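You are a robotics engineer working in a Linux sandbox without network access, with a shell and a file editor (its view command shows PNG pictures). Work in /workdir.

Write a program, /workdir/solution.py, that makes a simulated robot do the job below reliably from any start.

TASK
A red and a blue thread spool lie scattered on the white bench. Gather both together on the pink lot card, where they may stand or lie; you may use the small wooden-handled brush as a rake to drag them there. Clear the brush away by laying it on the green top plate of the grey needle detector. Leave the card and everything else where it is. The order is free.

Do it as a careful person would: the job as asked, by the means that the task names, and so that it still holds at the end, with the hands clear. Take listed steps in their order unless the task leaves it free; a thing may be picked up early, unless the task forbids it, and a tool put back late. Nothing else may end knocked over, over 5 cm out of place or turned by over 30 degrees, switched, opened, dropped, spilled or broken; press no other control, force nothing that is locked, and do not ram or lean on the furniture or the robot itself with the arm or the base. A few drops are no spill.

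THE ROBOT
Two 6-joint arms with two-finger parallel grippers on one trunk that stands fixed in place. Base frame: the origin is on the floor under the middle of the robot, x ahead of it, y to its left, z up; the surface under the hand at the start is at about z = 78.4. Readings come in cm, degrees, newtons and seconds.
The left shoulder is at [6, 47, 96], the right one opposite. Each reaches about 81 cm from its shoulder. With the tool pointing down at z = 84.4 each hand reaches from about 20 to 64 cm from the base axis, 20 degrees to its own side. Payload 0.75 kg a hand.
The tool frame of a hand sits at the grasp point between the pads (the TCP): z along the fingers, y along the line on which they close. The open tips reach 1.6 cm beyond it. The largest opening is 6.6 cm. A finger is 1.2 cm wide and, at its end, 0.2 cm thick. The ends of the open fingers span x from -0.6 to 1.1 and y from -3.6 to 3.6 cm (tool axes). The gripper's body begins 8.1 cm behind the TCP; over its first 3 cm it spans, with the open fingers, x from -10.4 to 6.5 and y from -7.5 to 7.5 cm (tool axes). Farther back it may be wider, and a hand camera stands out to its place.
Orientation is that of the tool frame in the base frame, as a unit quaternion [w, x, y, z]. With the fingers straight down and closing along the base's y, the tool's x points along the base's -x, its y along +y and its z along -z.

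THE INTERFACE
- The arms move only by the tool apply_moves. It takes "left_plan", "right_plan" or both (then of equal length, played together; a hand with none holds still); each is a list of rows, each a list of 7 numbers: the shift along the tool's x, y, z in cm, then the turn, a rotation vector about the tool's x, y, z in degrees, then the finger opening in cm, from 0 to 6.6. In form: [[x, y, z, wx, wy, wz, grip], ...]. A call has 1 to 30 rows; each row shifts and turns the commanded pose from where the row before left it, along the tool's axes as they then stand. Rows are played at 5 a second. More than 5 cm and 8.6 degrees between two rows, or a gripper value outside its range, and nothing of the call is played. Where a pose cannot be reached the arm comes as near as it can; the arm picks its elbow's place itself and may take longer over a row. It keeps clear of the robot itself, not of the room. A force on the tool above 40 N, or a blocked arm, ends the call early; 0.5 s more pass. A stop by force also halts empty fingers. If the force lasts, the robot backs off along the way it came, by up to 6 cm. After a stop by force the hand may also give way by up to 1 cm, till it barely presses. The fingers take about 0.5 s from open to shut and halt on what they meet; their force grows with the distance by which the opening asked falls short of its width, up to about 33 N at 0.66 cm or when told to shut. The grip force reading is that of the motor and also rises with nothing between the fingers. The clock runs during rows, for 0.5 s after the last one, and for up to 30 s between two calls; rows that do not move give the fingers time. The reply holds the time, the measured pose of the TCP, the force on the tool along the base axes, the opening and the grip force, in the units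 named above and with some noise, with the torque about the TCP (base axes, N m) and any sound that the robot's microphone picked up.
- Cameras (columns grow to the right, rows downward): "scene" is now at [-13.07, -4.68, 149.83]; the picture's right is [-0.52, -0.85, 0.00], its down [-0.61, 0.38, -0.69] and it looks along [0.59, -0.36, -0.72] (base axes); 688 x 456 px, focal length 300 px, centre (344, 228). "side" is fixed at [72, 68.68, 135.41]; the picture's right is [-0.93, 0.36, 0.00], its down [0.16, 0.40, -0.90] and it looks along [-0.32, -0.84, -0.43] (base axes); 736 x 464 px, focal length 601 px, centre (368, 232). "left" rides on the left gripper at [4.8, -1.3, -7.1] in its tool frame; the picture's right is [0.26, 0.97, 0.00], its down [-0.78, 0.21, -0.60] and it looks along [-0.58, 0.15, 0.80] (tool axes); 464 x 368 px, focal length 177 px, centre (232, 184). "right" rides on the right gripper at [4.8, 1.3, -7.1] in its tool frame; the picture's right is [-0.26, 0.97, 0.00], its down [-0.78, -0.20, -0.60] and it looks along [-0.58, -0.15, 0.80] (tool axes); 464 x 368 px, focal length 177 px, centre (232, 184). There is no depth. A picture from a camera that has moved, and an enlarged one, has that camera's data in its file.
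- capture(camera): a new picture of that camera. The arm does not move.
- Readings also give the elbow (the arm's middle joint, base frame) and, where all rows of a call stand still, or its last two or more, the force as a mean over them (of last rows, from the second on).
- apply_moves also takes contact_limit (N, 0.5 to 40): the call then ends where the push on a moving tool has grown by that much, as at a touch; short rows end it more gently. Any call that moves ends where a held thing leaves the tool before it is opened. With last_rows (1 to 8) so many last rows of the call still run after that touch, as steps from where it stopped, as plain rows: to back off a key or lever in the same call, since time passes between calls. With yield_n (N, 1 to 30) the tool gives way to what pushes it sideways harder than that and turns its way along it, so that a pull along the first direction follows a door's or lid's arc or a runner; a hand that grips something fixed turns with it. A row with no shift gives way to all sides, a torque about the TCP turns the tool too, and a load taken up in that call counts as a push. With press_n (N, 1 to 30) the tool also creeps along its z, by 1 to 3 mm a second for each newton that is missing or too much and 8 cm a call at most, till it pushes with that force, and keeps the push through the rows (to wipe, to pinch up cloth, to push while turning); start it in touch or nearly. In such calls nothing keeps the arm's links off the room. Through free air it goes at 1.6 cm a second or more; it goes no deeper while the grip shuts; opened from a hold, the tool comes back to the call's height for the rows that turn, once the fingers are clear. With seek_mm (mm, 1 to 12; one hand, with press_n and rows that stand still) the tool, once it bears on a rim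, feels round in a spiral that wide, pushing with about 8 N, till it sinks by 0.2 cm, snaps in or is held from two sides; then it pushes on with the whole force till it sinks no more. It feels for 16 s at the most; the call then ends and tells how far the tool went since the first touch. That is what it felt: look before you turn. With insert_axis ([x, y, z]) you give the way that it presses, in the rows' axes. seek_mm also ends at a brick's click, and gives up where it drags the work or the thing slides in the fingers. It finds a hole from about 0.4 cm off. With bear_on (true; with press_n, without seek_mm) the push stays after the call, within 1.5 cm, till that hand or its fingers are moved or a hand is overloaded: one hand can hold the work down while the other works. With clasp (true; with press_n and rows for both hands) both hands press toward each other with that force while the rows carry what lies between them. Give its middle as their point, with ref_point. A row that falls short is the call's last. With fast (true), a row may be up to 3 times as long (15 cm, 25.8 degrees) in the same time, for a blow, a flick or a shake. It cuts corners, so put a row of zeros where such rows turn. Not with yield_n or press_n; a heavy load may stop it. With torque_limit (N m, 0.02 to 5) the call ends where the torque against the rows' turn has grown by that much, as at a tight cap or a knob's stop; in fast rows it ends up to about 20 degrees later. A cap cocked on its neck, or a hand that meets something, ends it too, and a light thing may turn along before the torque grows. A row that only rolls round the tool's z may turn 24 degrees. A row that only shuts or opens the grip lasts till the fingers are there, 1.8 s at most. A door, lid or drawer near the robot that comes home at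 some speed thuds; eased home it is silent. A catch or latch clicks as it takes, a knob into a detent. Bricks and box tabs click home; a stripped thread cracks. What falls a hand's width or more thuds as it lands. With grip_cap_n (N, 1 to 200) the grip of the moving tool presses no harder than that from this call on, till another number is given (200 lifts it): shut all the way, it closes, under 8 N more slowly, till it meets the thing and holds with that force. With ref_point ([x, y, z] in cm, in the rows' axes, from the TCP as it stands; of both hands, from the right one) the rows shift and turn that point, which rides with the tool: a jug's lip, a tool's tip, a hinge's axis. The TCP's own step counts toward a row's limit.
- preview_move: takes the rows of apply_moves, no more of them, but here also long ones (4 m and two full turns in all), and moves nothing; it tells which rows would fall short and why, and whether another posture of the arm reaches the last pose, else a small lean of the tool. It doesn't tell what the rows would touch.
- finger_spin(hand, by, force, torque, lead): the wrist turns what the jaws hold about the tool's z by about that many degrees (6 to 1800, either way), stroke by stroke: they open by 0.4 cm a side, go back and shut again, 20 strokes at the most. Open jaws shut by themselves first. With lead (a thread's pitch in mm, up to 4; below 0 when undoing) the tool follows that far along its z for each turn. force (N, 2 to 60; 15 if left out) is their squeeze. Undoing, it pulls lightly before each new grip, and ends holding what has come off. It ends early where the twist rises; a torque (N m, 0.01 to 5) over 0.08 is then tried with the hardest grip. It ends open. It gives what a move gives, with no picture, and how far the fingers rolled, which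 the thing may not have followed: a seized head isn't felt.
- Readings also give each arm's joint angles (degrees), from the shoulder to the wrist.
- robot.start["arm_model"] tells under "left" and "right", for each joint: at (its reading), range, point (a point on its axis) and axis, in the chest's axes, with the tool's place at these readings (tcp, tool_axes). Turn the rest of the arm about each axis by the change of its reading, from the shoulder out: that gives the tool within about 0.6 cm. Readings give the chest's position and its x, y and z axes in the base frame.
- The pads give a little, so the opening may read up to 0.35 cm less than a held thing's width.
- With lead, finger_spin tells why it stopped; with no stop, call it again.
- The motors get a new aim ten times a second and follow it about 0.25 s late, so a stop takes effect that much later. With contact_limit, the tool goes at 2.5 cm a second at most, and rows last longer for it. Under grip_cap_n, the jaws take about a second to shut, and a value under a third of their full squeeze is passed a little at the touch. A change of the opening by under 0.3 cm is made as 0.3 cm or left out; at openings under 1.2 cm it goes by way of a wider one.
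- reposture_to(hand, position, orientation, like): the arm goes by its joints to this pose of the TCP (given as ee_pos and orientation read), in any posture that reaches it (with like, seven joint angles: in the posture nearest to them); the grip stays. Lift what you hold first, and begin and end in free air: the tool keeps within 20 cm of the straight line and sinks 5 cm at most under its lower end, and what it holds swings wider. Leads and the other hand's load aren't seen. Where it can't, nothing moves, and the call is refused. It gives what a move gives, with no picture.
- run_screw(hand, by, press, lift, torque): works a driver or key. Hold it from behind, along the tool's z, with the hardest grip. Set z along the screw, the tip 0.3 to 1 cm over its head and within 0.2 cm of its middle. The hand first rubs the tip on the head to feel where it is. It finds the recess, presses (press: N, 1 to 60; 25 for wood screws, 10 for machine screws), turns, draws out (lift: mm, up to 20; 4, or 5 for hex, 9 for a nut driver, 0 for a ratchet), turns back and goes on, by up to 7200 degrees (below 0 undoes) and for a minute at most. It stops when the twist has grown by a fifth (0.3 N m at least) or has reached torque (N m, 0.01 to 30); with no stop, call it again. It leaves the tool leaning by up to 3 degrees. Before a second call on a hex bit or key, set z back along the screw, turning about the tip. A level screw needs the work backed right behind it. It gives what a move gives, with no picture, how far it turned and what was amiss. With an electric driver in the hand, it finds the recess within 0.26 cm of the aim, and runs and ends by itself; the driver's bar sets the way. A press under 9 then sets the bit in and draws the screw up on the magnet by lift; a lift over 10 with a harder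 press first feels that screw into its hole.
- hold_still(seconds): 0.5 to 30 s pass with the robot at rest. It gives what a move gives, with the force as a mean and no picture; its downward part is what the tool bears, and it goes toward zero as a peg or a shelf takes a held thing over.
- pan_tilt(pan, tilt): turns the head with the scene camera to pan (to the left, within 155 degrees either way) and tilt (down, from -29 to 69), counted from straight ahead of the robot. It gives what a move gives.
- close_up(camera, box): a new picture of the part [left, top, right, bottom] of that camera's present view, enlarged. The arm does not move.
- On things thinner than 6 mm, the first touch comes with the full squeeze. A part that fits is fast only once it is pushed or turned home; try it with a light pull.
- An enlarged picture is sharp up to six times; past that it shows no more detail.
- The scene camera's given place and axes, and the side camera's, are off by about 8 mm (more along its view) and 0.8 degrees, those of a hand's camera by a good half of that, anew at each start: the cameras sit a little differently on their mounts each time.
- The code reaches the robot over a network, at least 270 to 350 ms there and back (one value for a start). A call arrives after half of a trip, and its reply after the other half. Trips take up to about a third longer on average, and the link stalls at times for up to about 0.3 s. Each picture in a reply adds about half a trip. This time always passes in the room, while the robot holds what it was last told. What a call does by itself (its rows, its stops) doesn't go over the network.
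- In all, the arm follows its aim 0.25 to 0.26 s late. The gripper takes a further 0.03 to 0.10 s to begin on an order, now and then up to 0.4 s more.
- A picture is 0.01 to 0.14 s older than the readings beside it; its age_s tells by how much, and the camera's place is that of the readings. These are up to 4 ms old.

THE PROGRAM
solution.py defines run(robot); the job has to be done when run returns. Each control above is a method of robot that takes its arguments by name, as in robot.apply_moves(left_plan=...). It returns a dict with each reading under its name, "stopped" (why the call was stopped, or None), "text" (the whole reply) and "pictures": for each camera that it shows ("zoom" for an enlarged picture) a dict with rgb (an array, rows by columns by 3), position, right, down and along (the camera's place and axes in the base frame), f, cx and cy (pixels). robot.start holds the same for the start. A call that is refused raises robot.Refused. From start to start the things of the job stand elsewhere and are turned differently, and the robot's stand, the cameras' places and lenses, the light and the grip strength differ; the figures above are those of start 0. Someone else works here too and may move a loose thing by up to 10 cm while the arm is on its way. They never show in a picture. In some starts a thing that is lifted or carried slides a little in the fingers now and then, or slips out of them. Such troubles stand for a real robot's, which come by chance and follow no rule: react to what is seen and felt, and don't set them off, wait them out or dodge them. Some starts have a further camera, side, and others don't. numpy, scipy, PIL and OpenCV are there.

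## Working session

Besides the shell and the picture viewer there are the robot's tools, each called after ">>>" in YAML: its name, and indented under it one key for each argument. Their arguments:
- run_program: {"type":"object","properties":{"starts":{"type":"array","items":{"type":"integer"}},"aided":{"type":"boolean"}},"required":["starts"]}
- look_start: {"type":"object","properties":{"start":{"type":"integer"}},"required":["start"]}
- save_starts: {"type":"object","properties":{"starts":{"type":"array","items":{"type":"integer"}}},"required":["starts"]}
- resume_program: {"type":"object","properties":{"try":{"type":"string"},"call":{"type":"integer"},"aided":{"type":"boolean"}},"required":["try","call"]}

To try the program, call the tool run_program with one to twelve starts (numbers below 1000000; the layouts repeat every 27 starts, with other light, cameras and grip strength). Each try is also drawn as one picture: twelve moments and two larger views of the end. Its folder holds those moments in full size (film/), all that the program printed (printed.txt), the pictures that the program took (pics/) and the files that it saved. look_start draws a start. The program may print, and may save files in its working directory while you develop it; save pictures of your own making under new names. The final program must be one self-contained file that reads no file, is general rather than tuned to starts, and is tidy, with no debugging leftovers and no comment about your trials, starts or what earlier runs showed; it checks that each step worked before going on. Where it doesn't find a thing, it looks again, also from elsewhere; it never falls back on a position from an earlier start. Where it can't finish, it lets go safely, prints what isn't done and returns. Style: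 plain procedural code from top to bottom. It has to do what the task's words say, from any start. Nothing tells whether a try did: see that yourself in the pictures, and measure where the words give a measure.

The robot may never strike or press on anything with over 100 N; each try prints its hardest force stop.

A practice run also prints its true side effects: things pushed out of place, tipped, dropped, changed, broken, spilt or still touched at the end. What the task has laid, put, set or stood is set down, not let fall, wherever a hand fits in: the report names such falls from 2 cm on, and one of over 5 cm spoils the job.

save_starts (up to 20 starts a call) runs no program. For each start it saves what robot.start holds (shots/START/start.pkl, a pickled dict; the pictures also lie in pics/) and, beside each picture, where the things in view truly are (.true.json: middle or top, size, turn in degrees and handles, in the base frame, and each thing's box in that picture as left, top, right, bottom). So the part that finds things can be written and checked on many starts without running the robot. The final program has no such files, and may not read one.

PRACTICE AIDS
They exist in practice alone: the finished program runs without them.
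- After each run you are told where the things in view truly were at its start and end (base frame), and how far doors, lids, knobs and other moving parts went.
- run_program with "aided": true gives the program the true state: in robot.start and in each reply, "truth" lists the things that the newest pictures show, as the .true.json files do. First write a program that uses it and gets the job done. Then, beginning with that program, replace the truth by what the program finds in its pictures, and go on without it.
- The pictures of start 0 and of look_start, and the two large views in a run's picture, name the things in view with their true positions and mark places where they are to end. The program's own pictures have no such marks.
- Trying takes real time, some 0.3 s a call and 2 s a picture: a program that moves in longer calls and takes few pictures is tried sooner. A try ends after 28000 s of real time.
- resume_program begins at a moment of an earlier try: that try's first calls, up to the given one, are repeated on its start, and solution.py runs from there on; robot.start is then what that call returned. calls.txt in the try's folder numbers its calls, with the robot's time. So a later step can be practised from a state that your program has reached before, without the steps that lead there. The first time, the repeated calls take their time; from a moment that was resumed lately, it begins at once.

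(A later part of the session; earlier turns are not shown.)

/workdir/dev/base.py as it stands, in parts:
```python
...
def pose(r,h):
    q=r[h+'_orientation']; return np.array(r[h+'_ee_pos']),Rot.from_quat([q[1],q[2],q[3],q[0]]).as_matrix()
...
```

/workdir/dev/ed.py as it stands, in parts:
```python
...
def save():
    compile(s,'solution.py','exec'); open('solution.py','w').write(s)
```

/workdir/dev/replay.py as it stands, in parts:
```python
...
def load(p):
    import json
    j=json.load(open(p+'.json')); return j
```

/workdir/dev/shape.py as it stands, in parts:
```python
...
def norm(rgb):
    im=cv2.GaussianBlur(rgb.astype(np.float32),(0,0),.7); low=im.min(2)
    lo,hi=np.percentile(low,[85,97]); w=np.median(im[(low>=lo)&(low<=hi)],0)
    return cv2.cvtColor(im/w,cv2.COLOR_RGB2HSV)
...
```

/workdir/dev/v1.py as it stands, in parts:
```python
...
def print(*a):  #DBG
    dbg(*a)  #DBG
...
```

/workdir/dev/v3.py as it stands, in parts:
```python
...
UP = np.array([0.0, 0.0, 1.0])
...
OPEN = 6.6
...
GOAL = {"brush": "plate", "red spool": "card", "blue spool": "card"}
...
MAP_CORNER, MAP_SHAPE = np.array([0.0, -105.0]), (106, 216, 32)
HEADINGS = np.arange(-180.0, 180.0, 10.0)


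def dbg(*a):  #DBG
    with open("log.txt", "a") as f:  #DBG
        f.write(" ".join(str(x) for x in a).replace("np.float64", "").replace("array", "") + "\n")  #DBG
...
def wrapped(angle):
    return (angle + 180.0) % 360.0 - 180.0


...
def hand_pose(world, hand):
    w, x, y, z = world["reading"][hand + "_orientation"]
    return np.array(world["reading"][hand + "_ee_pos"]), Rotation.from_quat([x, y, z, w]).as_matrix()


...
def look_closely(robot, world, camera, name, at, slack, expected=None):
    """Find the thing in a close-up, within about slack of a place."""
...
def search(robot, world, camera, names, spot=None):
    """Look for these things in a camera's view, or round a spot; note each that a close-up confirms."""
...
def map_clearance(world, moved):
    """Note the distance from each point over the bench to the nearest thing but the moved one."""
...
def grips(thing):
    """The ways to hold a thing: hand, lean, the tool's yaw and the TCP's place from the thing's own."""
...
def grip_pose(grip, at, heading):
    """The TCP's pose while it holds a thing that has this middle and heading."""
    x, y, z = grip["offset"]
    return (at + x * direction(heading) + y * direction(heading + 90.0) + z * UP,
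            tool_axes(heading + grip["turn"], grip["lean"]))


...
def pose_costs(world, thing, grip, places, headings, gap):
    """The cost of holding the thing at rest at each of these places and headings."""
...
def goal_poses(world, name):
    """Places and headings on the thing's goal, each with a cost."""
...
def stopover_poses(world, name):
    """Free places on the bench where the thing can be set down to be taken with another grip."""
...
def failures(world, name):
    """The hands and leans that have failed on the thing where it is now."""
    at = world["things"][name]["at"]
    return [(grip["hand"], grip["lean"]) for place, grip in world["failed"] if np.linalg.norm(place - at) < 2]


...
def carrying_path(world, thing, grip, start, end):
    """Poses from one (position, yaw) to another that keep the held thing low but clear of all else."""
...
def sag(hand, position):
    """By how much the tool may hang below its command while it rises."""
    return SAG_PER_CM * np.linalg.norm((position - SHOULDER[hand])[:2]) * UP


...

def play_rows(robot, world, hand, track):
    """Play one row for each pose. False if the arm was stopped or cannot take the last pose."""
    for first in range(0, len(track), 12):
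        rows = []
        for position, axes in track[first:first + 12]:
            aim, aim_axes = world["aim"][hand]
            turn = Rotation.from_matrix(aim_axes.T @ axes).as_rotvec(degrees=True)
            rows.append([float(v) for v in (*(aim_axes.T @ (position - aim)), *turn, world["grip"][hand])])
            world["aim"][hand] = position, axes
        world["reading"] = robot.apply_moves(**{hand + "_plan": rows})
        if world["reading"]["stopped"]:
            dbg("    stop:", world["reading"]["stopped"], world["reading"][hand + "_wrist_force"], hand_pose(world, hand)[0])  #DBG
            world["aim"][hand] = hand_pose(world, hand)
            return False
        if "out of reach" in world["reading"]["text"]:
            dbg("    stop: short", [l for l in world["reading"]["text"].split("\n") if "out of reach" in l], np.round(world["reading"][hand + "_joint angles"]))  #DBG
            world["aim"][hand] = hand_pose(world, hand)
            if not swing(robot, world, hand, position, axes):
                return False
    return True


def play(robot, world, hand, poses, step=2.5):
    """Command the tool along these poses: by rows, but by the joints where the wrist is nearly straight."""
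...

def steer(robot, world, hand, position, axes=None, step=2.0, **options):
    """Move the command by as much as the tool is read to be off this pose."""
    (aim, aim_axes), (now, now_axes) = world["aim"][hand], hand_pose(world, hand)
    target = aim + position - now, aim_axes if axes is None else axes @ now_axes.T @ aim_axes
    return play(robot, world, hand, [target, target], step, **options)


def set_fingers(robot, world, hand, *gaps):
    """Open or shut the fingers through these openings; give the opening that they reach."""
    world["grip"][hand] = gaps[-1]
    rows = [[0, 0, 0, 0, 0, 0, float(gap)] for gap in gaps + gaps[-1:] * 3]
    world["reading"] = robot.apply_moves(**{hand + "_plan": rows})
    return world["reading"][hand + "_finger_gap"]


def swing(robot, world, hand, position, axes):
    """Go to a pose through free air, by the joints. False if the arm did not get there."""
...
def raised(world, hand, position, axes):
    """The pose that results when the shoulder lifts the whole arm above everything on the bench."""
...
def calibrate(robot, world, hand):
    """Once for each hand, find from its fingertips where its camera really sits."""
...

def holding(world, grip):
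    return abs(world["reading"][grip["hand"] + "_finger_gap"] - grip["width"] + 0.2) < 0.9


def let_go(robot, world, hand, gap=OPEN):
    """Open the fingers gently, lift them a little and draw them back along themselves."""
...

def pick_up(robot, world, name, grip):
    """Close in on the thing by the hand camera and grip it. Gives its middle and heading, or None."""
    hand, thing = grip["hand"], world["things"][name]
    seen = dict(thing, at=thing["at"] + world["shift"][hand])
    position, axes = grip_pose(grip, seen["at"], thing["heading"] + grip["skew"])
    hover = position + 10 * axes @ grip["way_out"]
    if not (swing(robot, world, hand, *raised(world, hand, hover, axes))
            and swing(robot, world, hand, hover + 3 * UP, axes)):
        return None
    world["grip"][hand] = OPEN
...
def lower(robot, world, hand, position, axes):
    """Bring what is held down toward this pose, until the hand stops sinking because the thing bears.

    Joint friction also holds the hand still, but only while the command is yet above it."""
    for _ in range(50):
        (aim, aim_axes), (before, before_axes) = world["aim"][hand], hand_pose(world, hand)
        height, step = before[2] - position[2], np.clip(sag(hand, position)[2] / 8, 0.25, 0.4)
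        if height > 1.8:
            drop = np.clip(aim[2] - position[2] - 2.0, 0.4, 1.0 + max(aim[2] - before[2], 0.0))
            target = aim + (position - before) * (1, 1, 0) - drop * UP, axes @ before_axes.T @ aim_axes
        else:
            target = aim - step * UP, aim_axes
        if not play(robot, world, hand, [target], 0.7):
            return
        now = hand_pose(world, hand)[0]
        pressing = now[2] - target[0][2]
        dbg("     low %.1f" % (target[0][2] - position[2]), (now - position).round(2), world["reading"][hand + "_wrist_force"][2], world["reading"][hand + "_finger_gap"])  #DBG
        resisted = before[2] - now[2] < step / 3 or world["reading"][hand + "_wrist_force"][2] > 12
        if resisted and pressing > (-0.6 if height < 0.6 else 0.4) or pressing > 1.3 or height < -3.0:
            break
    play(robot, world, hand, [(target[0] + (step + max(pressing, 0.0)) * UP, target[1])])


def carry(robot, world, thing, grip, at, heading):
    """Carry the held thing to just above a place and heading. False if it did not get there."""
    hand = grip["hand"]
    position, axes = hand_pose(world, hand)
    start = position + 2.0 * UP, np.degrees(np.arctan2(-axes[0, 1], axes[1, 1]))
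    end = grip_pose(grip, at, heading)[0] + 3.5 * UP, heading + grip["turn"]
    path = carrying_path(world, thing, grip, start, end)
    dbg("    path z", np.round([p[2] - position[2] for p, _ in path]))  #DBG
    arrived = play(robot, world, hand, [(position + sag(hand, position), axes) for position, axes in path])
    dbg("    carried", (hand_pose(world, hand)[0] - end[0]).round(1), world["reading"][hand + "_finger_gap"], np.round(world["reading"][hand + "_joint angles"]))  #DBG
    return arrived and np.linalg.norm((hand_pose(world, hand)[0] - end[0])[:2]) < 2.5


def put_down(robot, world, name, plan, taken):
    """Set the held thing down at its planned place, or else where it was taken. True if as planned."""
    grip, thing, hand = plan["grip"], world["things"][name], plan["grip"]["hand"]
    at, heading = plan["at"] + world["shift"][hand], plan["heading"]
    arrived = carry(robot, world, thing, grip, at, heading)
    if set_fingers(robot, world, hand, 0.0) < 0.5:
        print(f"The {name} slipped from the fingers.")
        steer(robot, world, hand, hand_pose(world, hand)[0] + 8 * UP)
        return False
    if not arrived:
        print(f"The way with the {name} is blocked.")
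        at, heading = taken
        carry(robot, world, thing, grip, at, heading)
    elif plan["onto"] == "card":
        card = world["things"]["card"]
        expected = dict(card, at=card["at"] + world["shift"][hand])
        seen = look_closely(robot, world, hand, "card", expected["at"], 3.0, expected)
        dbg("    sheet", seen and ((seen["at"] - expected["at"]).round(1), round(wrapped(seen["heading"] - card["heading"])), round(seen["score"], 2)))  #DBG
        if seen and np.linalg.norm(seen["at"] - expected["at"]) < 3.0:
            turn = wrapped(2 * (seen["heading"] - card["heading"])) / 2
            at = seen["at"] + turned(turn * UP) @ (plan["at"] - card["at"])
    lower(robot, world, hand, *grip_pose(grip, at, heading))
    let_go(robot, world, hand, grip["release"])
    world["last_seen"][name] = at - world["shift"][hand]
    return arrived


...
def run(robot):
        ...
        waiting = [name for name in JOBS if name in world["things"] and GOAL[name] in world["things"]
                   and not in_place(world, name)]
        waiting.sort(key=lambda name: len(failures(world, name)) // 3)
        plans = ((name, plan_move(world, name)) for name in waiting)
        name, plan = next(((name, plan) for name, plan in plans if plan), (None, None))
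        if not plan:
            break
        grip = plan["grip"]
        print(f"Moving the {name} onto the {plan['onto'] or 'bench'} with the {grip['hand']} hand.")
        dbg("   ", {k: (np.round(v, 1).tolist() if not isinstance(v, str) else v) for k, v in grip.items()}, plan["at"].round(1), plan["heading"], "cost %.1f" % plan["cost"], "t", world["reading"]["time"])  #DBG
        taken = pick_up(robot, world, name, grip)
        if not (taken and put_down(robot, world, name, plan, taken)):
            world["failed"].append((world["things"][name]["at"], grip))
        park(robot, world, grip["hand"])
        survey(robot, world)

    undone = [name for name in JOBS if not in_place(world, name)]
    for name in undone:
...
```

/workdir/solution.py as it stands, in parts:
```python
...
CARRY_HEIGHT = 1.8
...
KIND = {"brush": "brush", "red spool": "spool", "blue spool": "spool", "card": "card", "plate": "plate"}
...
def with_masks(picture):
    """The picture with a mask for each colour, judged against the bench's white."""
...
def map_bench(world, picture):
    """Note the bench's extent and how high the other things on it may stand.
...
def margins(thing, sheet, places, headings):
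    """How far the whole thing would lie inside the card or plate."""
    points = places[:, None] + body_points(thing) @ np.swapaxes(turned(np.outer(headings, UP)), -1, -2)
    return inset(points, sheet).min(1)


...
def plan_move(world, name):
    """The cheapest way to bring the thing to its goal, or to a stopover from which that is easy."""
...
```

```bash
cd /workdir && cat > dev/plan.py <<'E'
import sys,re,json,glob,time,os; sys.path.insert(0,'.'); sys.path.insert(0,'dev')
import solution as S, numpy as np, cv2
def world_of(run,change=None):
    L=open(run+'/log.txt').read().split('Moving')[0]
    w={'things':{},'failed':[],'shift':{h:np.zeros(3) for h in S.HANDS}}
    for m in re.finditer(r'seen (\w+(?: spool)?) (.*?) \[(.*?)\] (-?\d+)',L):
        w['things'][m[1]]={'kind':S.KIND[m[1]],'rest':m[2],'at':np.array([float(v) for v in m[3].split()]),'heading':float(m[4])}
    w['bench_z']=w['things']['plate']['at'][2]-8.1
    f=sorted(glob.glob(run+'/pics/*_scene.png')); f=[x for x in f if int(os.path.basename(x)[:3])<20][-1]
    p={k:np.array(v) for k,v in json.load(open(f[:-4]+'.json')).items()}; p['rgb']=cv2.imread(f)[...,::-1]
    S.map_bench(w,S.with_masks(p))
    return w
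def chain(w,name):
    out=[]
    for i in range(4):
        t=time.time(); p=S.plan_move(w,name)
        if not p: out.append('NONE'); break
        g=p['grip']; out.append('%s l%d t%d w%.1f c%.1f>%s %s h%d (%.0fs)'%(g['hand'][0],g['lean'],g['turn'],g['width'],p['cost'],p['onto'],p['at'][:2].round(),p['heading'],time.time()-t))
        w['things'][name]=dict(w['things'][name],at=p['at'],heading=p['heading'])
        if p['onto']:
            out.append('m%.1f'%S.margins(w['things'][name],w['things'][p['onto']],p['at'][None],[p['heading']])[0]); break
    return ' | '.join(out)
RUNS=['runs/009_start%d'%i for i in (2,4,5,6,7)]+['runs/012_start%d'%i for i in (1,8,9,10,11,12,13,14)]+['runs/013_start%d'%i for i in (15,16,17,18,19,20,22)]
if __name__=='__main__':
    for r in RUNS:
        w=world_of(r); b=w['things']['brush']; print(r[9:],b['at'][:2].round(),int(b['heading']),':',chain(w,'brush'),flush=True)
E
python dev/plan.py
```

```text
start2 [36. -9.] -142 : r l40 t180 w3.2 c2.7>plate [ 73. -28.] h-160 (0s) | m4.1
start4 [53. 23.] 51 : l l0 t180 w3.2 c9.6>None [54. 24.] h170 (0s) | l l45 t180 w3.2 c4.8>plate [79. 47.] h-180 (0s) | m1.9
start5 [ 30. -29.] -113 : r l40 t180 w3.2 c6.0>plate [ 77. -36.] h-160 (0s) | m2.4
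start6 [ 38. -49.] -16 : r l10 t0 w3.2 c9.5>None [ 46. -44.] h70 (0s) | r l45 t180 w3.2 c4.5>plate [ 78. -44.] h-160 (0s) | m2.2
start7 [ 37. -35.] 166 : r l40 t180 w3.2 c3.6>plate [ 73. -27.] h-140 (0s) | m3.0
start1 [ 28. -24.] 95 : r l45 t180 w3.2 c6.8>plate [ 75. -27.] h-150 (0s) | m2.6
start8 [ 31. -17.] -91 : r l45 t180 w3.2 c3.9>plate [ 75. -23.] h-150 (0s) | m2.6
start9 [38. 26.] 10 : l l45 t180 w3.2 c9.0>plate [80. 45.] h-180 (0s) | m1.6
start10 [45. 17.] 80 : l l45 t180 w3.2 c4.9>plate [79. 47.] h-180 (0s) | m1.9
start11 [ 43. -36.] -33 : r l45 t180 w3.2 c8.4>plate [ 78. -32.] h-160 (0s) | m2.3
start12 [ 49. -30.] 149 : r l45 t180 w3.2 c3.7>plate [ 76. -33.] h-150 (0s) | m2.6
start13 [32. 22.] 156 : l l35 t180 w3.2 c8.2>plate [76. 49.] h-180 (0s) | m1.9
start14 [ 38. -30.] 44 : r l20 t0 w3.2 c9.0>None [ 42. -28.] h-40 (0s) | r l45 t180 w3.2 c4.1>plate [ 78. -38.] h-160 (0s) | m2.3
start15 [ 36. -26.] -123 : r l40 t180 w3.2 c5.3>plate [ 77. -41.] h-170 (0s) | m2.0
start16 [42. 18.] 74 : l l45 t180 w3.2 c2.8>plate [75. 35.] h140 (0s) | m3.8
start17 [46. 27.] -116 : l l45 t180 w3.2 c3.9>plate [78. 43.] h160 (0s) | m2.4
start18 [34. 13.] -171 : l l45 t180 w3.2 c3.1>plate [75. 32.] h140 (0s) | m3.3
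start19 [ 37. -23.] 11 : r l20 t0 w3.2 c9.0>None [ 38. -28.] h-40 (0s) | r l45 t180 w3.2 c4.0>plate [ 77. -34.] h-160 (0s) | m2.4
start20 [ 41. -55.] -86 : r l50 t180 w3.2 c6.3>plate [ 81. -46.] h-180 (0s) | m2.0
start22 [ 51. -45.] -178 : r l20 t180 w3.2 c3.9>plate [ 68. -66.] h170 (0s) | m2.5
```

```bash
cd /workdir && cat > dev/acc.py <<'E'
import re,glob,sys,numpy as np
np.set_printoptions(suppress=True,precision=1,linewidth=200)
rows=[]
for f in sorted(sum((glob.glob('runs/%s_*/log.txt'%a) for a in sys.argv[1:]),[])):
    for blk in open(f).read().split('Moving the ')[1:]:
        if not blk.startswith('brush onto the plate') or 'slipped' in blk or 'blocked' in blk or 'carried' not in blk: continue
        v=lambda s:np.array([float(x) for x in s.split()])
        plan=re.search(r"\} \[(.*?)\] (\S+)",blk); sh=v(re.search(r"shift \[(.*?)\]",blk)[1]); seen=re.search(r"seen brush (.*?) \[(.*?)\] (\S+)",blk)
        low=re.findall(r"low \S+ \[(.*?)\]",blk)
        if not seen or seen[1]!='upright' or not low: continue
        e=v(seen[2])-v(plan[1]); e[2]=v(low[-1])[2]
        print(f[5:-8],'shift',sh,'err',e,'dh',round((float(seen[3])-float(plan[2])+180)%360-180)); rows.append((*sh,*e))
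r=np.array(rows)
for i in range(3): print(i,np.polyfit(r[:,i],r[:,3+i],1).round(2).tolist(),r[:,3+i].std().round(2))
E
python dev/acc.py 009 012 013
```

```text
009_start2 shift [-0.1  0.4  0.1] err [ 1.8 -0.5 -0.5] dh 0
009_start4 shift [0.8 0.3 1.7] err [ 1.7  2.2 -1.8] dh 3
009_start5 shift [-1.1  2.  -0.7] err [0.8 2.9 0.3] dh -1
009_start6 shift [-0.6  0.3  0.5] err [0.7 0.2 0.2] dh -5
009_start7 shift [ 0.9  0.1 -0.3] err [-1.2  0.1  1.2] dh -3
012_start1 shift [ 0.6 -1.1 -1. ] err [0.3 0.3 0.5] dh -2
012_start10 shift [ 1.1 -0.2 -0.3] err [ 1.  -0.8  0.5] dh -1
012_start11 shift [-1.2 -1.1 -0.3] err [ 0.2 -0.8 -0.1] dh 2
012_start12 shift [-1.3 -0.9 -1.2] err [ 0.1 -1.1  0.6] dh 0
012_start13 shift [-0.5 -0.3  1.6] err [ 1.1 -0.6 -0.7] dh 0
012_start14 shift [ 0.5 -1.7 -0.7] err [ 0.4 -0.2  0.2] dh 3
012_start8 shift [-0.6 -0.6 -1.3] err [0.1 0.5 0.6] dh 1
012_start9 shift [ 0.  -0.4  0.4] err [ 2.   0.6 -0.3] dh 2
013_start15 shift [ 3.  -1.8  1. ] err [1.5 0.1 0.1] dh 3
013_start16 shift [ 0.1 -1.4 -1.3] err [-1.1  0.2 -0.3] dh 5
013_start18 shift [ 1.2  1.8 -0.1] err [-1.4  0.4  0.3] dh 2
013_start19 shift [-0.7 -0.   0. ] err [ 0.7 -0.1  0.5] dh 2
013_start8 shift [-0.7 -0.6 -1.2] err [0.2 0.5 0.7] dh 1
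0 [0.03, 0.49] 0.97
1 [0.5, 0.37] 0.97
2 [-0.49, 0.03] 0.65
```

```bash
cd /workdir && python - <<'E'
import sys; sys.path.insert(0,'dev'); from ed import *
fn('plan_move','''
def put_costs(world, name, grip, poses):
    """The cost of setting the thing down with this grip in each of these poses (places, headings, costs)."""
    places, headings, costs = poses
    return costs + pose_costs(world, world["things"][name], grip, places, headings, grip["release"])


def plan_move(world, name):
    """The cheapest way to bring the thing to its goal, or to a stopover from which that is easy."""
    thing = world["things"][name]
    map_clearance(world, name)
    round_ = thing["kind"] == "spool" and thing["rest"] == "upright"
    skews = HEADINGS - thing["heading"] if round_ else np.array([0.0, -8.0, 8.0])
    options = []
    for grip in grips(thing):
        take = pose_costs(world, thing, grip, np.tile(thing["at"], (len(skews), 1)), thing["heading"] + skews, OPEN)
        take += (0 if round_ else np.abs(skews) / 8) + 1.5 * failures(world, name).count((grip["hand"], grip["lean"]))
        options.append({"grip": dict(grip, skew=skews[take.argmin()]), "take": take.min()})

    def plans_onto(onto, poses):
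        return [dict(option, onto=onto, poses=poses,
                     put=put_costs(world, name, option["grip"], poses).min(initial=np.inf)) for option in options]

    def total(plan):
        return plan["take"] + plan["grip"]["cost"] + plan["put"]

    plans = plans_onto(GOAL[name], goal_poses(world, name))
    if min(map(total, plans)) > min(plan["grip"]["cost"] + plan["put"] for plan in plans) + STOPOVER_COST:
        places, headings, costs = stopover_poses(world, name)
        onward = np.min([total(dict(plan, take=pose_costs(world, thing, plan["grip"], places, headings, OPEN)))
                         for plan in plans], 0)
        if round_:
            onward = np.repeat(onward.reshape(-1, len(HEADINGS)).min(1), len(HEADINGS))
        plans += plans_onto("bench", (places, headings, costs + onward + STOPOVER_COST))
    plan = min(plans, key=total)
    return plan if np.isfinite(total(plan)) else None
''')
rep('''HEADINGS = np.arange(-180.0, 180.0, 10.0)
''','''HEADINGS = np.arange(-180.0, 180.0, 10.0)
STOPOVER_COST = 3.0
''')
fn('pick_up','''
def pick_up(robot, world, name, plan):
    """Close in on the thing by the hand camera and grip it. Gives its middle and heading, or None."""
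    grip, thing, hand = plan["grip"], world["things"][name], plan["grip"]["hand"]
    seen = dict(thing, at=thing["at"] + world["shift"][hand])
    position, axes = grip_pose(grip, seen["at"], thing["heading"] + grip["skew"])
    hover = position + 10 * axes @ grip["way_out"]
    if not (swing(robot, world, hand, *raised(world, hand, hover, axes))
            and swing(robot, world, hand, hover + 3 * UP, axes)):
        return None
    world["grip"][hand] = OPEN
    steer(robot, world, hand, hover, axes)
    set_fingers(robot, world, hand, OPEN)
    allowed = 3.5 + len(failures(world, name))
    for look, stand_off in enumerate((7.0, 4.5, 0.0) if name == "brush" else (6.5, 4.0, 2.0, 0.0)):
        calibrate(robot, world, hand)
        last, seen = seen, look_closely(robot, world, hand, name, seen["at"], 1.5 if look else 4.0, seen)
        dbg("    look", seen and (seen["rest"], seen["at"].round(2), round(seen["heading"]), round(seen["score"], 2)), "tcp", hand_pose(world, hand)[0])  #DBG
        if not seen or seen["rest"] != thing["rest"] or np.linalg.norm((seen["at"] - last["at"])[:2]) > allowed:
            print(f"The {name} is not where it was seen.")
            steer(robot, world, hand, hand_pose(world, hand)[0] + 6 * UP)
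            return None
        world["shift"][hand] = np.clip(seen["at"] - thing["at"], -3, 3)
        if look == 0 and put_costs(world, name, grip, plan["poses"]).min() > plan["put"] + 2.5:
            print(f"The {name} needs another grip.")
            return None
        if thing["kind"] == "spool" and thing["rest"] == "upright":
            seen["heading"] = thing["heading"]
        elif thing["kind"] == "spool":
            seen["heading"] = thing["heading"] + wrapped(2 * (seen["heading"] - thing["heading"])) / 2
        position, axes = grip_pose(grip, seen["at"], seen["heading"] + grip["skew"])
        if (abs(wrapped(seen["heading"] - thing["heading"])) > 15
                or not steer(robot, world, hand, position + stand_off * axes @ grip["way_out"], axes, 0.7)):
            print(f"The way to the {name} is not clear.")
            let_go(robot, world, hand)
            return None
    for _ in range(3):
        if np.linalg.norm(hand_pose(world, hand)[0] - position) > 0.25:
            steer(robot, world, hand, position)
    dbg("    off", ((hand_pose(world, hand)[0] - position) @ axes).round(2))  #DBG
    set_fingers(robot, world, hand, grip["width"] + 1.6, grip["width"] + 0.8, grip["width"], 0.0)
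    dbg("    gap", world["reading"][hand + "_finger_gap"], "shift", world["shift"][hand].round(2), np.round(world["reading"][hand + "_joint angles"]))  #DBG
    if not holding(world, grip):
        print(f"The fingers missed the {name}.")
        let_go(robot, world, hand)
        return None
    return seen["at"] + hand_pose(world, hand)[0] - position, seen["heading"] + grip["skew"]
''')
rep('''    at, heading = plan["at"] + world["shift"][hand], plan["heading"]
    arrived =''','''    best = put_costs(world, name, grip, plan["poses"]).argmin()
    place, heading = plan["poses"][0][best], plan["poses"][1][best]
    dbg("    to", place.round(1), heading, "put %.1f" % put_costs(world, name, grip, plan["poses"]).min())  #DBG
    at = place + world["shift"][hand]
    arrived =''')
rep('''@ (plan["at"] - card["at"])''','''@ (place - card["at"])''')
rep('''        if seen and np.linalg.norm(seen["at"] - expected["at"]) < 3.0:''','''        if seen and seen["score"] > 0.8 and np.linalg.norm(seen["at"] - expected["at"]) < 3.0:''')
rep('''{plan['onto'] or 'bench'}''','''{plan['onto']}''')
rep('''plan["at"].round(1), plan["heading"], "cost %.1f" % plan["cost"], ''','''"cost %.1f+%.1f" % (plan["take"], plan["put"]), ''')
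rep('''pick_up(robot, world, name, grip)
''','''pick_up(robot, world, name, plan)
''')
rep('''def steer(robot, world, hand, position, axes=None, step=2.0, **options):''','''def steer(robot, world, hand, position, axes=None, step=2.0):''')
rep('''[target, target], step, **options)''','''[target, target], step)''')
save()
E
grep -h "sheet" runs/01[23]*/log.txt | cut -c1-80 | sort -t, -k5 | awk '{print}' | grep -v "(1.0)" 
```

```text
    sheet (([ 0.1,  2.3, -0. ]), -6, (0.72))
    sheet (([-0.8, -0.1,  0.3]), -1, (0.99))
    sheet (([-2.4,  0.7,  0.4]), 1, (0.99))
```

```bash
cd /workdir && python - <<'E'
import sys; sys.path.insert(0,'dev'); from ed import *
fn('play_rows','''
def play_rows(robot, world, hand, track):
    """Play one row for each pose. False if the arm was stopped or cannot take the last pose."""
    for first in range(0, len(track), 12):
        poses, rows = [world["aim"][hand]] + track[first:first + 12], []
        for (aim, aim_axes), (position, axes) in zip(poses, poses[1:]):
            turn = Rotation.from_matrix(aim_axes.T @ axes).as_rotvec(degrees=True)
            rows.append([float(v) for v in (*(aim_axes.T @ (position - aim)), *turn, world["grip"][hand])])
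        try:
            world["reading"] = robot.apply_moves(**{hand + "_plan": rows})
        except robot.Refused as refusal:
            print(f"The {hand} arm could not move: {refusal}")
            return False
        stopped, fell_short = world["reading"]["stopped"], "out of reach" in world["reading"]["text"]
        if stopped: dbg("    stop:", world["reading"]["stopped"], world["reading"][hand + "_wrist_force"], hand_pose(world, hand)[0], np.round(world["reading"][hand + "_joint angles"]))  #DBG
        if fell_short: dbg("    stop: short", [l for l in world["reading"]["text"].split("\\n") if "out of reach" in l], np.round(world["reading"][hand + "_joint angles"]))  #DBG
        world["aim"][hand] = hand_pose(world, hand) if stopped or fell_short else poses[-1]
        if stopped or fell_short and not swing(robot, world, hand, *poses[-1]):
            return False
    return True
''')
rep('''def holding(world, grip):
    return abs(world["reading"][grip["hand"] + "_finger_gap"] - grip["width"] + 0.2) < 0.9
''','''def slipped(robot, world, hand):
    return set_fingers(robot, world, hand, 0.0) < 0.5


def back_off(robot, world, hand, reason):
    print(reason)
    steer(robot, world, hand, hand_pose(world, hand)[0] + 7 * UP)
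''')
rep('''            print(f"The {name} is not where it was seen.")
            steer(robot, world, hand, hand_pose(world, hand)[0] + 6 * UP)
''','''            back_off(robot, world, hand, f"The {name} is not where it was seen.")
''')
rep('''        if look == 0 and put_costs(world, name, grip, plan["poses"]).min() > plan["put"] + 2.5:
            print(f"The {name} needs another grip.")
''','''        if put_costs(world, name, grip, plan["poses"]).min() > plan["put"] + 2.5 + look:
            back_off(robot, world, hand, f"The {name} needs another grip.")
''')
rep('''    set_fingers(robot, world, hand, grip["width"] + 1.6, grip["width"] + 0.8, grip["width"], 0.0)
''','''    gap = set_fingers(robot, world, hand, grip["width"] + 1.6, grip["width"] + 0.8, grip["width"], 0.0)
''')
rep('''    if not holding(world, grip):
''','''    if not -1.1 < gap - grip["width"] < 0.7:
''')
rep('''        if not play(robot, world, hand, [target], 0.7):
            return
        now = hand_pose(world, hand)[0]
        pressing = now[2] - target[0][2]
''','''        if not play(robot, world, hand, [target], 0.7) and slipped(robot, world, hand):
            return
        target, now = world["aim"][hand], hand_pose(world, hand)[0]
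        pressing = now[2] - target[0][2]
''')
fn('carry','''
def carry(robot, world, thing, grip, at, heading):
    """Carry the held thing to just above a place and heading. False if it did not get there."""
    hand = grip["hand"]
    end = grip_pose(grip, at, heading)[0] + CARRY_HEIGHT * UP, heading + grip["turn"]
    for _ in range(2):
        position, axes = hand_pose(world, hand)
        start = position + CARRY_HEIGHT * UP, np.degrees(np.arctan2(-axes[0, 1], axes[1, 1]))
        path = [(point + sag(hand, point), axes) for point, axes in carrying_path(world, thing, grip, start, end)]
        dbg("    path z", np.round([(p - sag(hand, p))[2] - position[2] for p, _ in path]))  #DBG
        if play(robot, world, hand, path) or slipped(robot, world, hand):
            break
    dbg("    carried", (hand_pose(world, hand)[0] - end[0]).round(1), world["reading"][hand + "_finger_gap"], np.round(world["reading"][hand + "_joint angles"]))  #DBG
    return np.linalg.norm((hand_pose(world, hand)[0] - end[0])[:2]) < 2.5
''')
rep('''    if set_fingers(robot, world, hand, 0.0) < 0.5:
        print(f"The {name} slipped from the fingers.")
        steer(robot, world, hand, hand_pose(world, hand)[0] + 8 * UP)
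''','''    if slipped(robot, world, hand):
        back_off(robot, world, hand, f"The {name} slipped from the fingers.")
''')
save()
E
sed -i 's/cost (\[\\d.\]+)/cost ([\\d.+]+)/' dev/rs.py; grep -n "cost" dev/rs.py | cut -c1-80
python - <<'E'
import re
s=open('/workdir/dev/plan.py').read()
s=s.replace("        g=p['grip'];","        g=p['grip']; i=S.put_costs(w,name,g,p['poses']).argmin(); p.update(at=p['poses'][0][i],heading=p['poses'][1][i],cost=p['take']+p['put']+g['cost']);").replace("if p['onto']:","if p['onto']!='bench':")
open('/workdir/dev/plan.py','w').write(s)
E
python dev/plan.py | grep "bench\|NONE\|start9\|start11\|start13"
```

```text
8:            out.append('\n  %s>%s %s l%s t%s c%s'%(m[1].split()[0],m[2],m[3],r
start4 [53. 23.] 51 : l l0 t180 w3.2 c8.6>bench [54. 24.] h170 (0s) | l l45 t180 w3.2 c4.8>plate [79. 47.] h-180 (0s) | m1.9
start6 [ 38. -49.] -16 : r l10 t0 w3.2 c8.5>bench [ 46. -44.] h70 (0s) | r l45 t180 w3.2 c4.5>plate [ 78. -44.] h-160 (0s) | m2.2
start9 [38. 26.] 10 : l l45 t180 w3.2 c9.0>plate [80. 45.] h-180 (0s) | m1.6
start11 [ 43. -36.] -33 : r l45 t180 w3.2 c8.4>plate [ 78. -32.] h-160 (1s) | m2.3
start13 [32. 22.] 156 : l l20 t180 w3.2 c7.2>bench [38. 20.] h170 (0s) | l l45 t180 w3.2 c3.6>plate [76. 45.] h150 (0s) | m2.9
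start14 [ 38. -30.] 44 : r l20 t0 w3.2 c8.0>bench [ 42. -28.] h-40 (1s) | r l45 t180 w3.2 c4.1>plate [ 78. -38.] h-160 (0s) | m2.3
start19 [ 37. -23.] 11 : r l20 t0 w3.2 c8.0>bench [ 38. -28.] h-40 (0s) | r l45 t180 w3.2 c4.0>plate [ 77. -34.] h-160 (0s) | m2.4
```

>>> run_program:
  starts: [3,21,23,24,25,26,9,19,22,15]

```text
start 3: the program ran to its end; ended at 216 s after 159 calls; force stops 0; side effects: none; picture: runs/014_start3/film.png
truly, at the start (base frame, cm): thread spool middle [29.4, 56.4, 80.3], turned -43.0 degrees; lot card top [46.2, 35.3, 78.3], turned 99.0 degrees; thread spool middle [36.0, 50.8, 80.3], turned -15.0 degrees; suede brush middle [46.1, 10.5, 79.6], turned -29.0 degrees; detector plate top [78.3, 28.5, 86.3], turned -83.0 degrees; lot card middle [46.2, 35.3, 78.2], turned 102.0 degrees; zero key middle [55.1, 43.8, 83.3], slid to -0.0 (shut 0.0, open 0.5); count key middle [54.9, 45.8, 83.3], slid to -0.0 (shut 0.0, open 0.5); tally counter middle [55.0, 45.0, 80.6], turned -83.0 degrees; eraser middle [58.8, 7.7, 78.8], turned -13.0 degrees; detector test card middle [57.1, 35.2, 78.4], turned -77.0 degrees; detector power key middle [67.5, 11.2, 83.1], slid to -0.0 (shut 0.0, open 0.2); single boot upper from beside the counter middle [59.3, 61.2, 84.8]
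truly, at the end (base frame, cm): thread spool middle [45.2, 37.8, 80.4], turned -142.0 degrees; lot card top [46.2, 35.3, 78.3], turned 99.0 degrees; thread spool middle [46.2, 32.8, 80.4], turned -35.0 degrees; suede brush middle [76.2, 38.7, 87.8], turned 153.0 degrees; detector plate top [78.3, 28.5, 86.3], turned -83.0 degrees; count key middle [54.9, 45.8, 83.3], slid to -0.0 (shut 0.0, open 0.5); zero key middle [55.1, 43.8, 83.3], slid to -0.0 (shut 0.0, open 0.5); lot card middle [46.2, 35.3, 78.2], turned 102.0 degrees; tally counter middle [55.0, 45.0, 80.6], turned -83.0 degrees
truly, parts that move: zero key slides from 0 (shut) to 5 (open) mm: -0 at the start, -0 to -0 on the way, -0 at the end; count key slides from 0 (shut) to 5 (open) mm: -0 at the start, -0 to -0 on the way, -0 at the end; detector power key slides from 0 (shut) to 2 (open) mm: -0 at the start, -0 to -0 on the way, -0 at the end

start 21: the program ran to its end; ended at 153 s after 113 calls; force stops 0; side effects: none; picture: runs/014_start21/film.png
truly, at the start (base frame, cm): thread spool middle [43.6, 19.1, 79.5], turned -42.0 degrees; lot card top [39.2, -3.4, 77.4], turned 86.0 degrees; thread spool middle [29.5, 10.4, 79.5], turned -23.0 degrees; suede brush middle [41.8, -38.6, 78.7], turned -75.0 degrees; detector plate top [77.6, -18.7, 85.4], turned -88.0 degrees; lot card middle [39.2, -3.4, 77.3], turned 89.0 degrees; count key middle [55.7, 0.4, 82.4], slid to -0.0 (shut 0.0, open 0.5); zero key middle [55.7, -1.6, 82.4], slid to -0.0 (shut 0.0, open 0.5); detector test card middle [57.0, -10.4, 77.6], turned -82.0 degrees; eraser middle [56.4, -37.9, 77.9], turned -18.0 degrees; tally counter middle [55.7, -0.4, 79.7], turned -88.0 degrees; detector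 power key middle [65.4, -35.1, 82.2], slid to -0.0 (shut 0.0, open 0.2); single boot upper from beside the counter middle [61.4, 15.4, 84.0]
truly, at the end (base frame, cm): thread spool middle [39.3, -1.6, 79.5], turned -61.0 degrees; lot card top [39.2, -3.4, 77.4], turned 86.0 degrees; thread spool middle [39.2, -5.8, 79.5], turned -38.0 degrees; suede brush middle [76.1, -29.9, 86.9], turned -152.0 degrees; detector plate top [77.6, -18.7, 85.4], turned -88.0 degrees
truly, parts that move: count key slides from 0 (shut) to 5 (open) mm: -0 at the start, -0 to -0 on the way, -0 at the end; zero key slides from 0 (shut) to 5 (open) mm: -0 at the start, -0 to -0 on the way, -0 at the end; detector power key slides from 0 (shut) to 2 (open) mm: -0 at the start, -0 to -0 on the way, -0 at the end

start 23: the program ran to its end; ended at 255 s after 182 calls; force stops 0; side effects: none; picture: runs/014_start23/film.png
truly, at the start (base frame, cm): thread spool middle [39.6, 9.6, 80.4], turned -170.0 degrees; lot card top [27.1, -7.3, 78.3], turned -58.0 degrees; thread spool middle [30.1, 4.5, 80.4], turned -156.0 degrees; suede brush middle [28.2, -30.7, 79.7], turned 75.0 degrees; detector plate top [74.5, -18.5, 86.4], turned -86.0 degrees; count key middle [54.0, 0.9, 83.4], slid to -0.0 (shut 0.0, open 0.5); lot card middle [27.1, -7.3, 78.3], turned -55.0 degrees; tally counter middle [54.1, 0.1, 80.7], turned -88.0 degrees; single boot upper from beside the counter middle [59.7, 15.9, 84.9]; eraser middle [54.8, -37.4, 78.9], turned -18.0 degrees; detector test card middle [55.4, -9.8, 78.5], turned -82.0 degrees; detector power key middle [62.8, -35.3, 83.2], slid to -0.0 (shut 0.0, open 0.2); single boot upper from before the crate middle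 [58.5, 35.7, 84.9]; needle detector middle [73.7, -18.5, 82.4], turned -86.0 degrees
truly, at the end (base frame, cm): thread spool middle [28.8, -9.2, 80.5], turned 179.0 degrees; lot card top [27.1, -7.3, 78.3], turned -58.0 degrees; thread spool middle [26.0, -5.2, 80.5], turned -165.0 degrees; suede brush middle [75.0, -28.0, 87.9], turned -137.0 degrees; detector plate top [74.5, -18.5, 86.4], turned -86.0 degrees; single boot upper from before the crate middle [58.5, 35.7, 84.9]
truly, parts that move: count key slides from 0 (shut) to 5 (open) mm: -0 at the start, -0 to -0 on the way, -0 at the end; detector power key slides from 0 (shut) to 2 (open) mm: -0 at the start, -0 to -0 on the way, -0 at the end; zero key slides from 0 (shut) to 5 (open) mm: -0 at the start, -0 to -0 on the way, -0 at the end

start 24: the program ran to its end; ended at 184 s after 133 calls; force stops 0; side effects: none; picture: runs/014_start24/film.png
truly, at the start (base frame, cm): thread spool middle [39.9, 24.6, 79.3], turned 107.0 degrees; lot card top [39.2, 2.1, 77.2], turned -13.0 degrees; thread spool middle [26.1, -2.4, 79.3], turned -110.0 degrees; suede brush middle [36.5, -29.6, 78.6], turned -59.0 degrees; detector plate top [73.7, -16.7, 85.3], turned -91.0 degrees; lot card middle [39.2, 2.1, 77.2], turned -10.0 degrees; count key middle [52.6, 3.3, 82.3], slid to -0.0 (shut 0.0, open 0.5); zero key middle [52.6, 1.3, 82.3], slid to -0.0 (shut 0.0, open 0.5); tally counter middle [52.6, 2.5, 79.6], turned -91.0 degrees; eraser middle [51.6, -35.0, 77.7], turned -21.0 degrees; detector test card middle [53.5, -7.5, 77.4], turned -85.0 degrees; detector power key middle [60.7, -32.6, 82.1], slid to -0.0 (shut 0.0, open 0.2); single boot upper from beside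 the counter middle [58.9, 18.0, 83.8]; needle detector middle [72.9, -16.7, 81.3], turned -91.0 degrees; single boot upper from before the crate middle [58.6, 37.8, 83.8]
truly, at the end (base frame, cm): thread spool middle [35.9, 2.2, 79.4], turned 107.0 degrees; lot card top [39.2, 2.1, 77.2], turned -13.0 degrees; thread spool middle [40.9, 1.7, 79.4], turned -59.0 degrees; suede brush middle [73.9, -25.7, 86.8], turned -138.0 degrees; detector plate top [73.7, -16.7, 85.3], turned -91.0 degrees
truly, parts that move: count key slides from 0 (shut) to 5 (open) mm: -0 at the start, -0 to -0 on the way, -0 at the end; zero key slides from 0 (shut) to 5 (open) mm: -0 at the start, -0 to -0 on the way, -0 at the end; detector power key slides from 0 (shut) to 2 (open) mm: -0 at the start, -0 to -0 on the way, -0 at the end

start 25: the program ran to its end; ended at 156 s after 117 calls; force stops 0; side effects: none; picture: runs/014_start25/film.png
truly, at the start (base frame, cm): thread spool middle [27.0, 18.2, 80.3], turned 58.0 degrees; lot card top [35.5, -0.7, 78.2], turned 157.0 degrees; thread spool middle [39.7, 12.1, 80.3], turned -38.0 degrees; suede brush middle [28.4, -34.1, 79.5], turned -66.0 degrees; detector plate top [73.7, -18.1, 86.3], turned -91.0 degrees; lot card middle [35.5, -0.7, 78.2], turned 160.0 degrees; count key middle [52.8, 2.1, 83.3], slid to -0.0 (shut 0.0, open 0.5); zero key middle [52.8, 0.1, 83.3], slid to -0.0 (shut 0.0, open 0.5); tally counter middle [52.8, 1.3, 80.5], turned -91.0 degrees; single boot upper from beside the counter middle [59.3, 16.8, 84.8]; detector test card middle [53.6, -8.7, 78.4], turned -85.0 degrees; eraser middle [51.6, -36.2, 78.7], turned -21.0 degrees; detector power key middle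 [60.7, -33.9, 83.1], slid to -0.0 (shut 0.0, open 0.2); single boot upper from before the crate middle [59.2, 36.6, 84.8]
truly, at the end (base frame, cm): thread spool middle [37.7, -1.1, 80.3], turned 78.0 degrees; lot card top [35.5, -0.7, 78.2], turned 157.0 degrees; thread spool middle [33.4, 0.5, 80.3], turned -48.0 degrees; suede brush middle [73.2, -28.9, 87.7], turned -139.0 degrees; detector plate top [73.7, -18.1, 86.3], turned -91.0 degrees; eraser middle [51.6, -36.2, 78.7], turned -21.0 degrees
truly, parts that move: count key slides from 0 (shut) to 5 (open) mm: -0 at the start, -0 to -0 on the way, -0 at the end; zero key slides from 0 (shut) to 5 (open) mm: -0 at the start, -0 to -0 on the way, -0 at the end; detector power key slides from 0 (shut) to 2 (open) mm: -0 at the start, -0 to -0 on the way, -0 at the end

start 26: the program ran to its end; ended at 151 s after 114 calls; force stops 0; side effects: none; picture: runs/014_start26/film.png
truly, at the start (base frame, cm): thread spool middle [40.0, 10.1, 79.5], turned -1.0 degrees; lot card top [28.5, -4.6, 77.4], turned 93.0 degrees; thread spool middle [38.5, 2.7, 79.5], turned 46.0 degrees; suede brush middle [32.3, -33.3, 78.7], turned -58.0 degrees; detector plate top [75.1, -21.1, 85.5], turned -92.0 degrees; lot card middle [28.5, -4.6, 77.4], turned 96.0 degrees; count key middle [55.7, 2.0, 82.5], slid to -0.0 (shut 0.0, open 0.5); zero key middle [55.6, 0.0, 82.5], slid to -0.0 (shut 0.0, open 0.5); tally counter middle [55.6, 1.2, 79.7], turned -92.0 degrees; eraser middle [53.8, -36.2, 77.9], turned -22.0 degrees; detector power key middle [61.8, -36.7, 82.3], slid to -0.0 (shut 0.0, open 0.2); detector test card middle [56.3, -8.8, 77.6], turned -86.0 degrees; single boot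 upper from beside the counter middle [62.3, 16.6, 84.0]; needle detector middle [74.3, -21.1, 81.4], turned -92.0 degrees
truly, at the end (base frame, cm): thread spool middle [27.7, -2.6, 79.5], turned -21.0 degrees; lot card top [28.5, -4.6, 77.4], turned 93.0 degrees; thread spool middle [28.8, -7.0, 79.5], turned 45.0 degrees; suede brush middle [74.8, -31.6, 86.9], turned -139.0 degrees; detector plate top [75.1, -21.1, 85.5], turned -92.0 degrees
truly, parts that move: count key slides from 0 (shut) to 5 (open) mm: -0 at the start, -0 to -0 on the way, -0 at the end; zero key slides from 0 (shut) to 5 (open) mm: -0 at the start, -0 to -0 on the way, -0 at the end; detector power key slides from 0 (shut) to 2 (open) mm: -0 at the start, -0 to -0 on the way, -0 at the end

start 9: the program ran to its end; ended at 199 s after 147 calls; force stops 0; side effects: none; picture: runs/014_start9/film.png
truly, at the start (base frame, cm): thread spool middle [47.5, 70.4, 80.8], turned 45.0 degrees; lot card top [35.6, 44.4, 78.7], turned -131.0 degrees; thread spool middle [24.9, 62.4, 80.8], turned -120.0 degrees; suede brush middle [37.4, 26.0, 80.0], turned 10.0 degrees; detector plate top [79.4, 31.5, 86.8], turned -86.0 degrees; lot card middle [35.6, 44.4, 78.6], turned -128.0 degrees; zero key middle [57.0, 48.0, 83.7], slid to -0.0 (shut 0.0, open 0.5); count key middle [56.8, 49.9, 83.7], slid to -0.0 (shut 0.0, open 0.5); tally counter middle [56.9, 49.1, 81.0], turned -86.0 degrees; detector test card middle [58.5, 39.2, 78.9], turned -80.0 degrees; eraser middle [58.8, 11.7, 79.2], turned -16.0 degrees; single boot upper from beside the counter middle [62.0, 65.1, 85.3]
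truly, at the end (base frame, cm): thread spool middle [34.2, 42.3, 80.8], turned 54.0 degrees; lot card top [35.6, 44.4, 78.7], turned -131.0 degrees; thread spool middle [37.4, 46.5, 80.8], turned -161.0 degrees; suede brush middle [79.3, 46.0, 88.2], turned -179.0 degrees; detector plate top [79.4, 31.5, 86.8], turned -86.0 degrees; lot card middle [35.6, 44.4, 78.6], turned -128.0 degrees; zero key middle [57.0, 48.0, 83.7], slid to -0.0 (shut 0.0, open 0.5); count key middle [56.8, 49.9, 83.7], slid to -0.0 (shut 0.0, open 0.5); tied bundle of ten uppers middle [45.1, -84.4, 100.9], turned 3.0 degrees
truly, parts that move: zero key slides from 0 (shut) to 5 (open) mm: -0 at the start, -0 to -0 on the way, -0 at the end; count key slides from 0 (shut) to 5 (open) mm: -0 at the start, -0 to -0 on the way, -0 at the end; detector power key slides from 0 (shut) to 2 (open) mm: -0 at the start, -0 to -0 on the way, -0 at the end

start 19: the program ran to its end; ended at 223 s after 157 calls; force stops 0; side effects: none; picture: runs/014_start19/film.png
truly, at the start (base frame, cm): thread spool middle [35.0, 23.9, 80.9], turned 103.0 degrees; lot card top [43.3, -12.5, 78.8], turned -19.0 degrees; thread spool middle [40.1, -3.7, 80.9], turned -168.0 degrees; suede brush middle [36.1, -22.7, 80.1], turned 11.0 degrees; detector plate top [77.0, -22.3, 86.9], turned -97.0 degrees; count key middle [58.3, -0.1, 83.9], slid to -0.0 (shut 0.0, open 0.5); zero key middle [58.0, -2.1, 83.9], slid to -0.0 (shut 0.0, open 0.5); lot card middle [43.3, -12.5, 78.8], turned -16.0 degrees; tally counter middle [58.2, -0.9, 81.1], turned -97.0 degrees; single boot upper from beside the counter middle [66.2, 13.8, 85.4]; eraser middle [53.1, -38.1, 79.3], turned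 -27.0 degrees; detector power key middle [62.4, -36.7, 83.7], slid to -0.0 (shut 0.0, open 0.2); detector test card middle [57.9, -10.9, 79.0], turned -91.0 degrees
truly, at the end (base frame, cm): thread spool middle [40.1, -11.1, 80.9], turned 54.0 degrees; lot card top [43.3, -12.5, 78.8], turned -19.0 degrees; thread spool middle [45.8, -12.7, 80.9], turned -178.0 degrees; suede brush middle [75.5, -31.9, 88.3], turned -148.0 degrees; detector plate top [77.0, -22.3, 86.9], turned -97.0 degrees; eraser middle [53.1, -38.1, 79.3], turned -27.0 degrees
truly, parts that move: count key slides from 0 (shut) to 5 (open) mm: -0 at the start, -0 to -0 on the way, -0 at the end; zero key slides from 0 (shut) to 5 (open) mm: -0 at the start, -0 to -0 on the way, -0 at the end; detector power key slides from 0 (shut) to 2 (open) mm: -0 at the start, -0 to -0 on the way, -0 at the end

start 22: the program ran to its end; ended at 150 s after 115 calls; force stops 0; side effects: none; picture: runs/014_start22/film.png
truly, at the start (base frame, cm): thread spool middle [58.2, -11.1, 79.7], turned -150.0 degrees; lot card top [48.2, -20.5, 77.6], turned 59.0 degrees; thread spool middle [68.2, -18.4, 79.7], turned -123.0 degrees; suede brush middle [52.7, -44.6, 78.9], turned -177.0 degrees; detector plate top [78.2, -57.4, 85.7], turned -130.0 degrees; lot card middle [48.2, -20.5, 77.5], turned 62.0 degrees; eraser middle [49.6, -57.6, 78.1], turned -60.0 degrees
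truly, at the end (base frame, cm): thread spool middle [47.3, -23.1, 79.7], turned -121.0 degrees; lot card top [48.2, -20.5, 77.6], turned 59.0 degrees; thread spool middle [49.3, -18.5, 79.7], turned -135.0 degrees; suede brush middle [68.8, -67.2, 87.1], turned 160.0 degrees; detector plate top [78.2, -57.4, 85.7], turned -130.0 degrees
truly, parts that move: detector power key slides from 0 (shut) to 2 (open) mm: -0 at the start, -0 to -0 on the way, -0 at the end; count key slides from 0 (shut) to 5 (open) mm: -0 at the start, -0 to -0 on the way, -0 at the end; zero key slides from 0 (shut) to 5 (open) mm: -0 at the start, -0 to -0 on the way, -0 at the end

start 15: the program ran to its end; ended at 188 s after 147 calls; force stops 0; side effects: none; picture: runs/014_start15/film.png
truly, at the start (base frame, cm): thread spool middle [53.3, 16.7, 80.2], turned 156.0 degrees; lot card top [46.3, -4.3, 78.1], turned 174.0 degrees; thread spool middle [36.2, -2.8, 80.2], turned -35.0 degrees; suede brush middle [36.4, -26.5, 79.5], turned -124.0 degrees; detector plate top [79.3, -27.1, 86.2], turned -95.0 degrees; lot card middle [46.3, -4.3, 78.1], turned 177.0 degrees; count key middle [59.9, -5.3, 83.2], slid to -0.0 (shut 0.0, open 0.5); tally counter middle [59.9, -6.1, 80.5], turned -95.0 degrees; detector test card middle [59.9, -16.2, 78.3], turned -89.0 degrees
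truly, at the end (base frame, cm): thread spool middle [47.4, -5.0, 80.3], turned 155.0 degrees; lot card top [46.3, -4.3, 78.1], turned 174.0 degrees; thread spool middle [43.6, -3.9, 80.3], turned -25.0 degrees; suede brush middle [79.2, -40.8, 87.7], turned -166.0 degrees; detector plate top [79.3, -27.1, 86.2], turned -95.0 degrees
truly, parts that move: count key slides from 0 (shut) to 5 (open) mm: -0 at the start, -0 to -0 on the way, -0 at the end; detector power key slides from 0 (shut) to 2 (open) mm: -0 at the start, -0 to -0 on the way, -0 at the end; zero key slides from 0 (shut) to 5 (open) mm: -0 at the start, -0 to -0 on the way, -0 at the end
```

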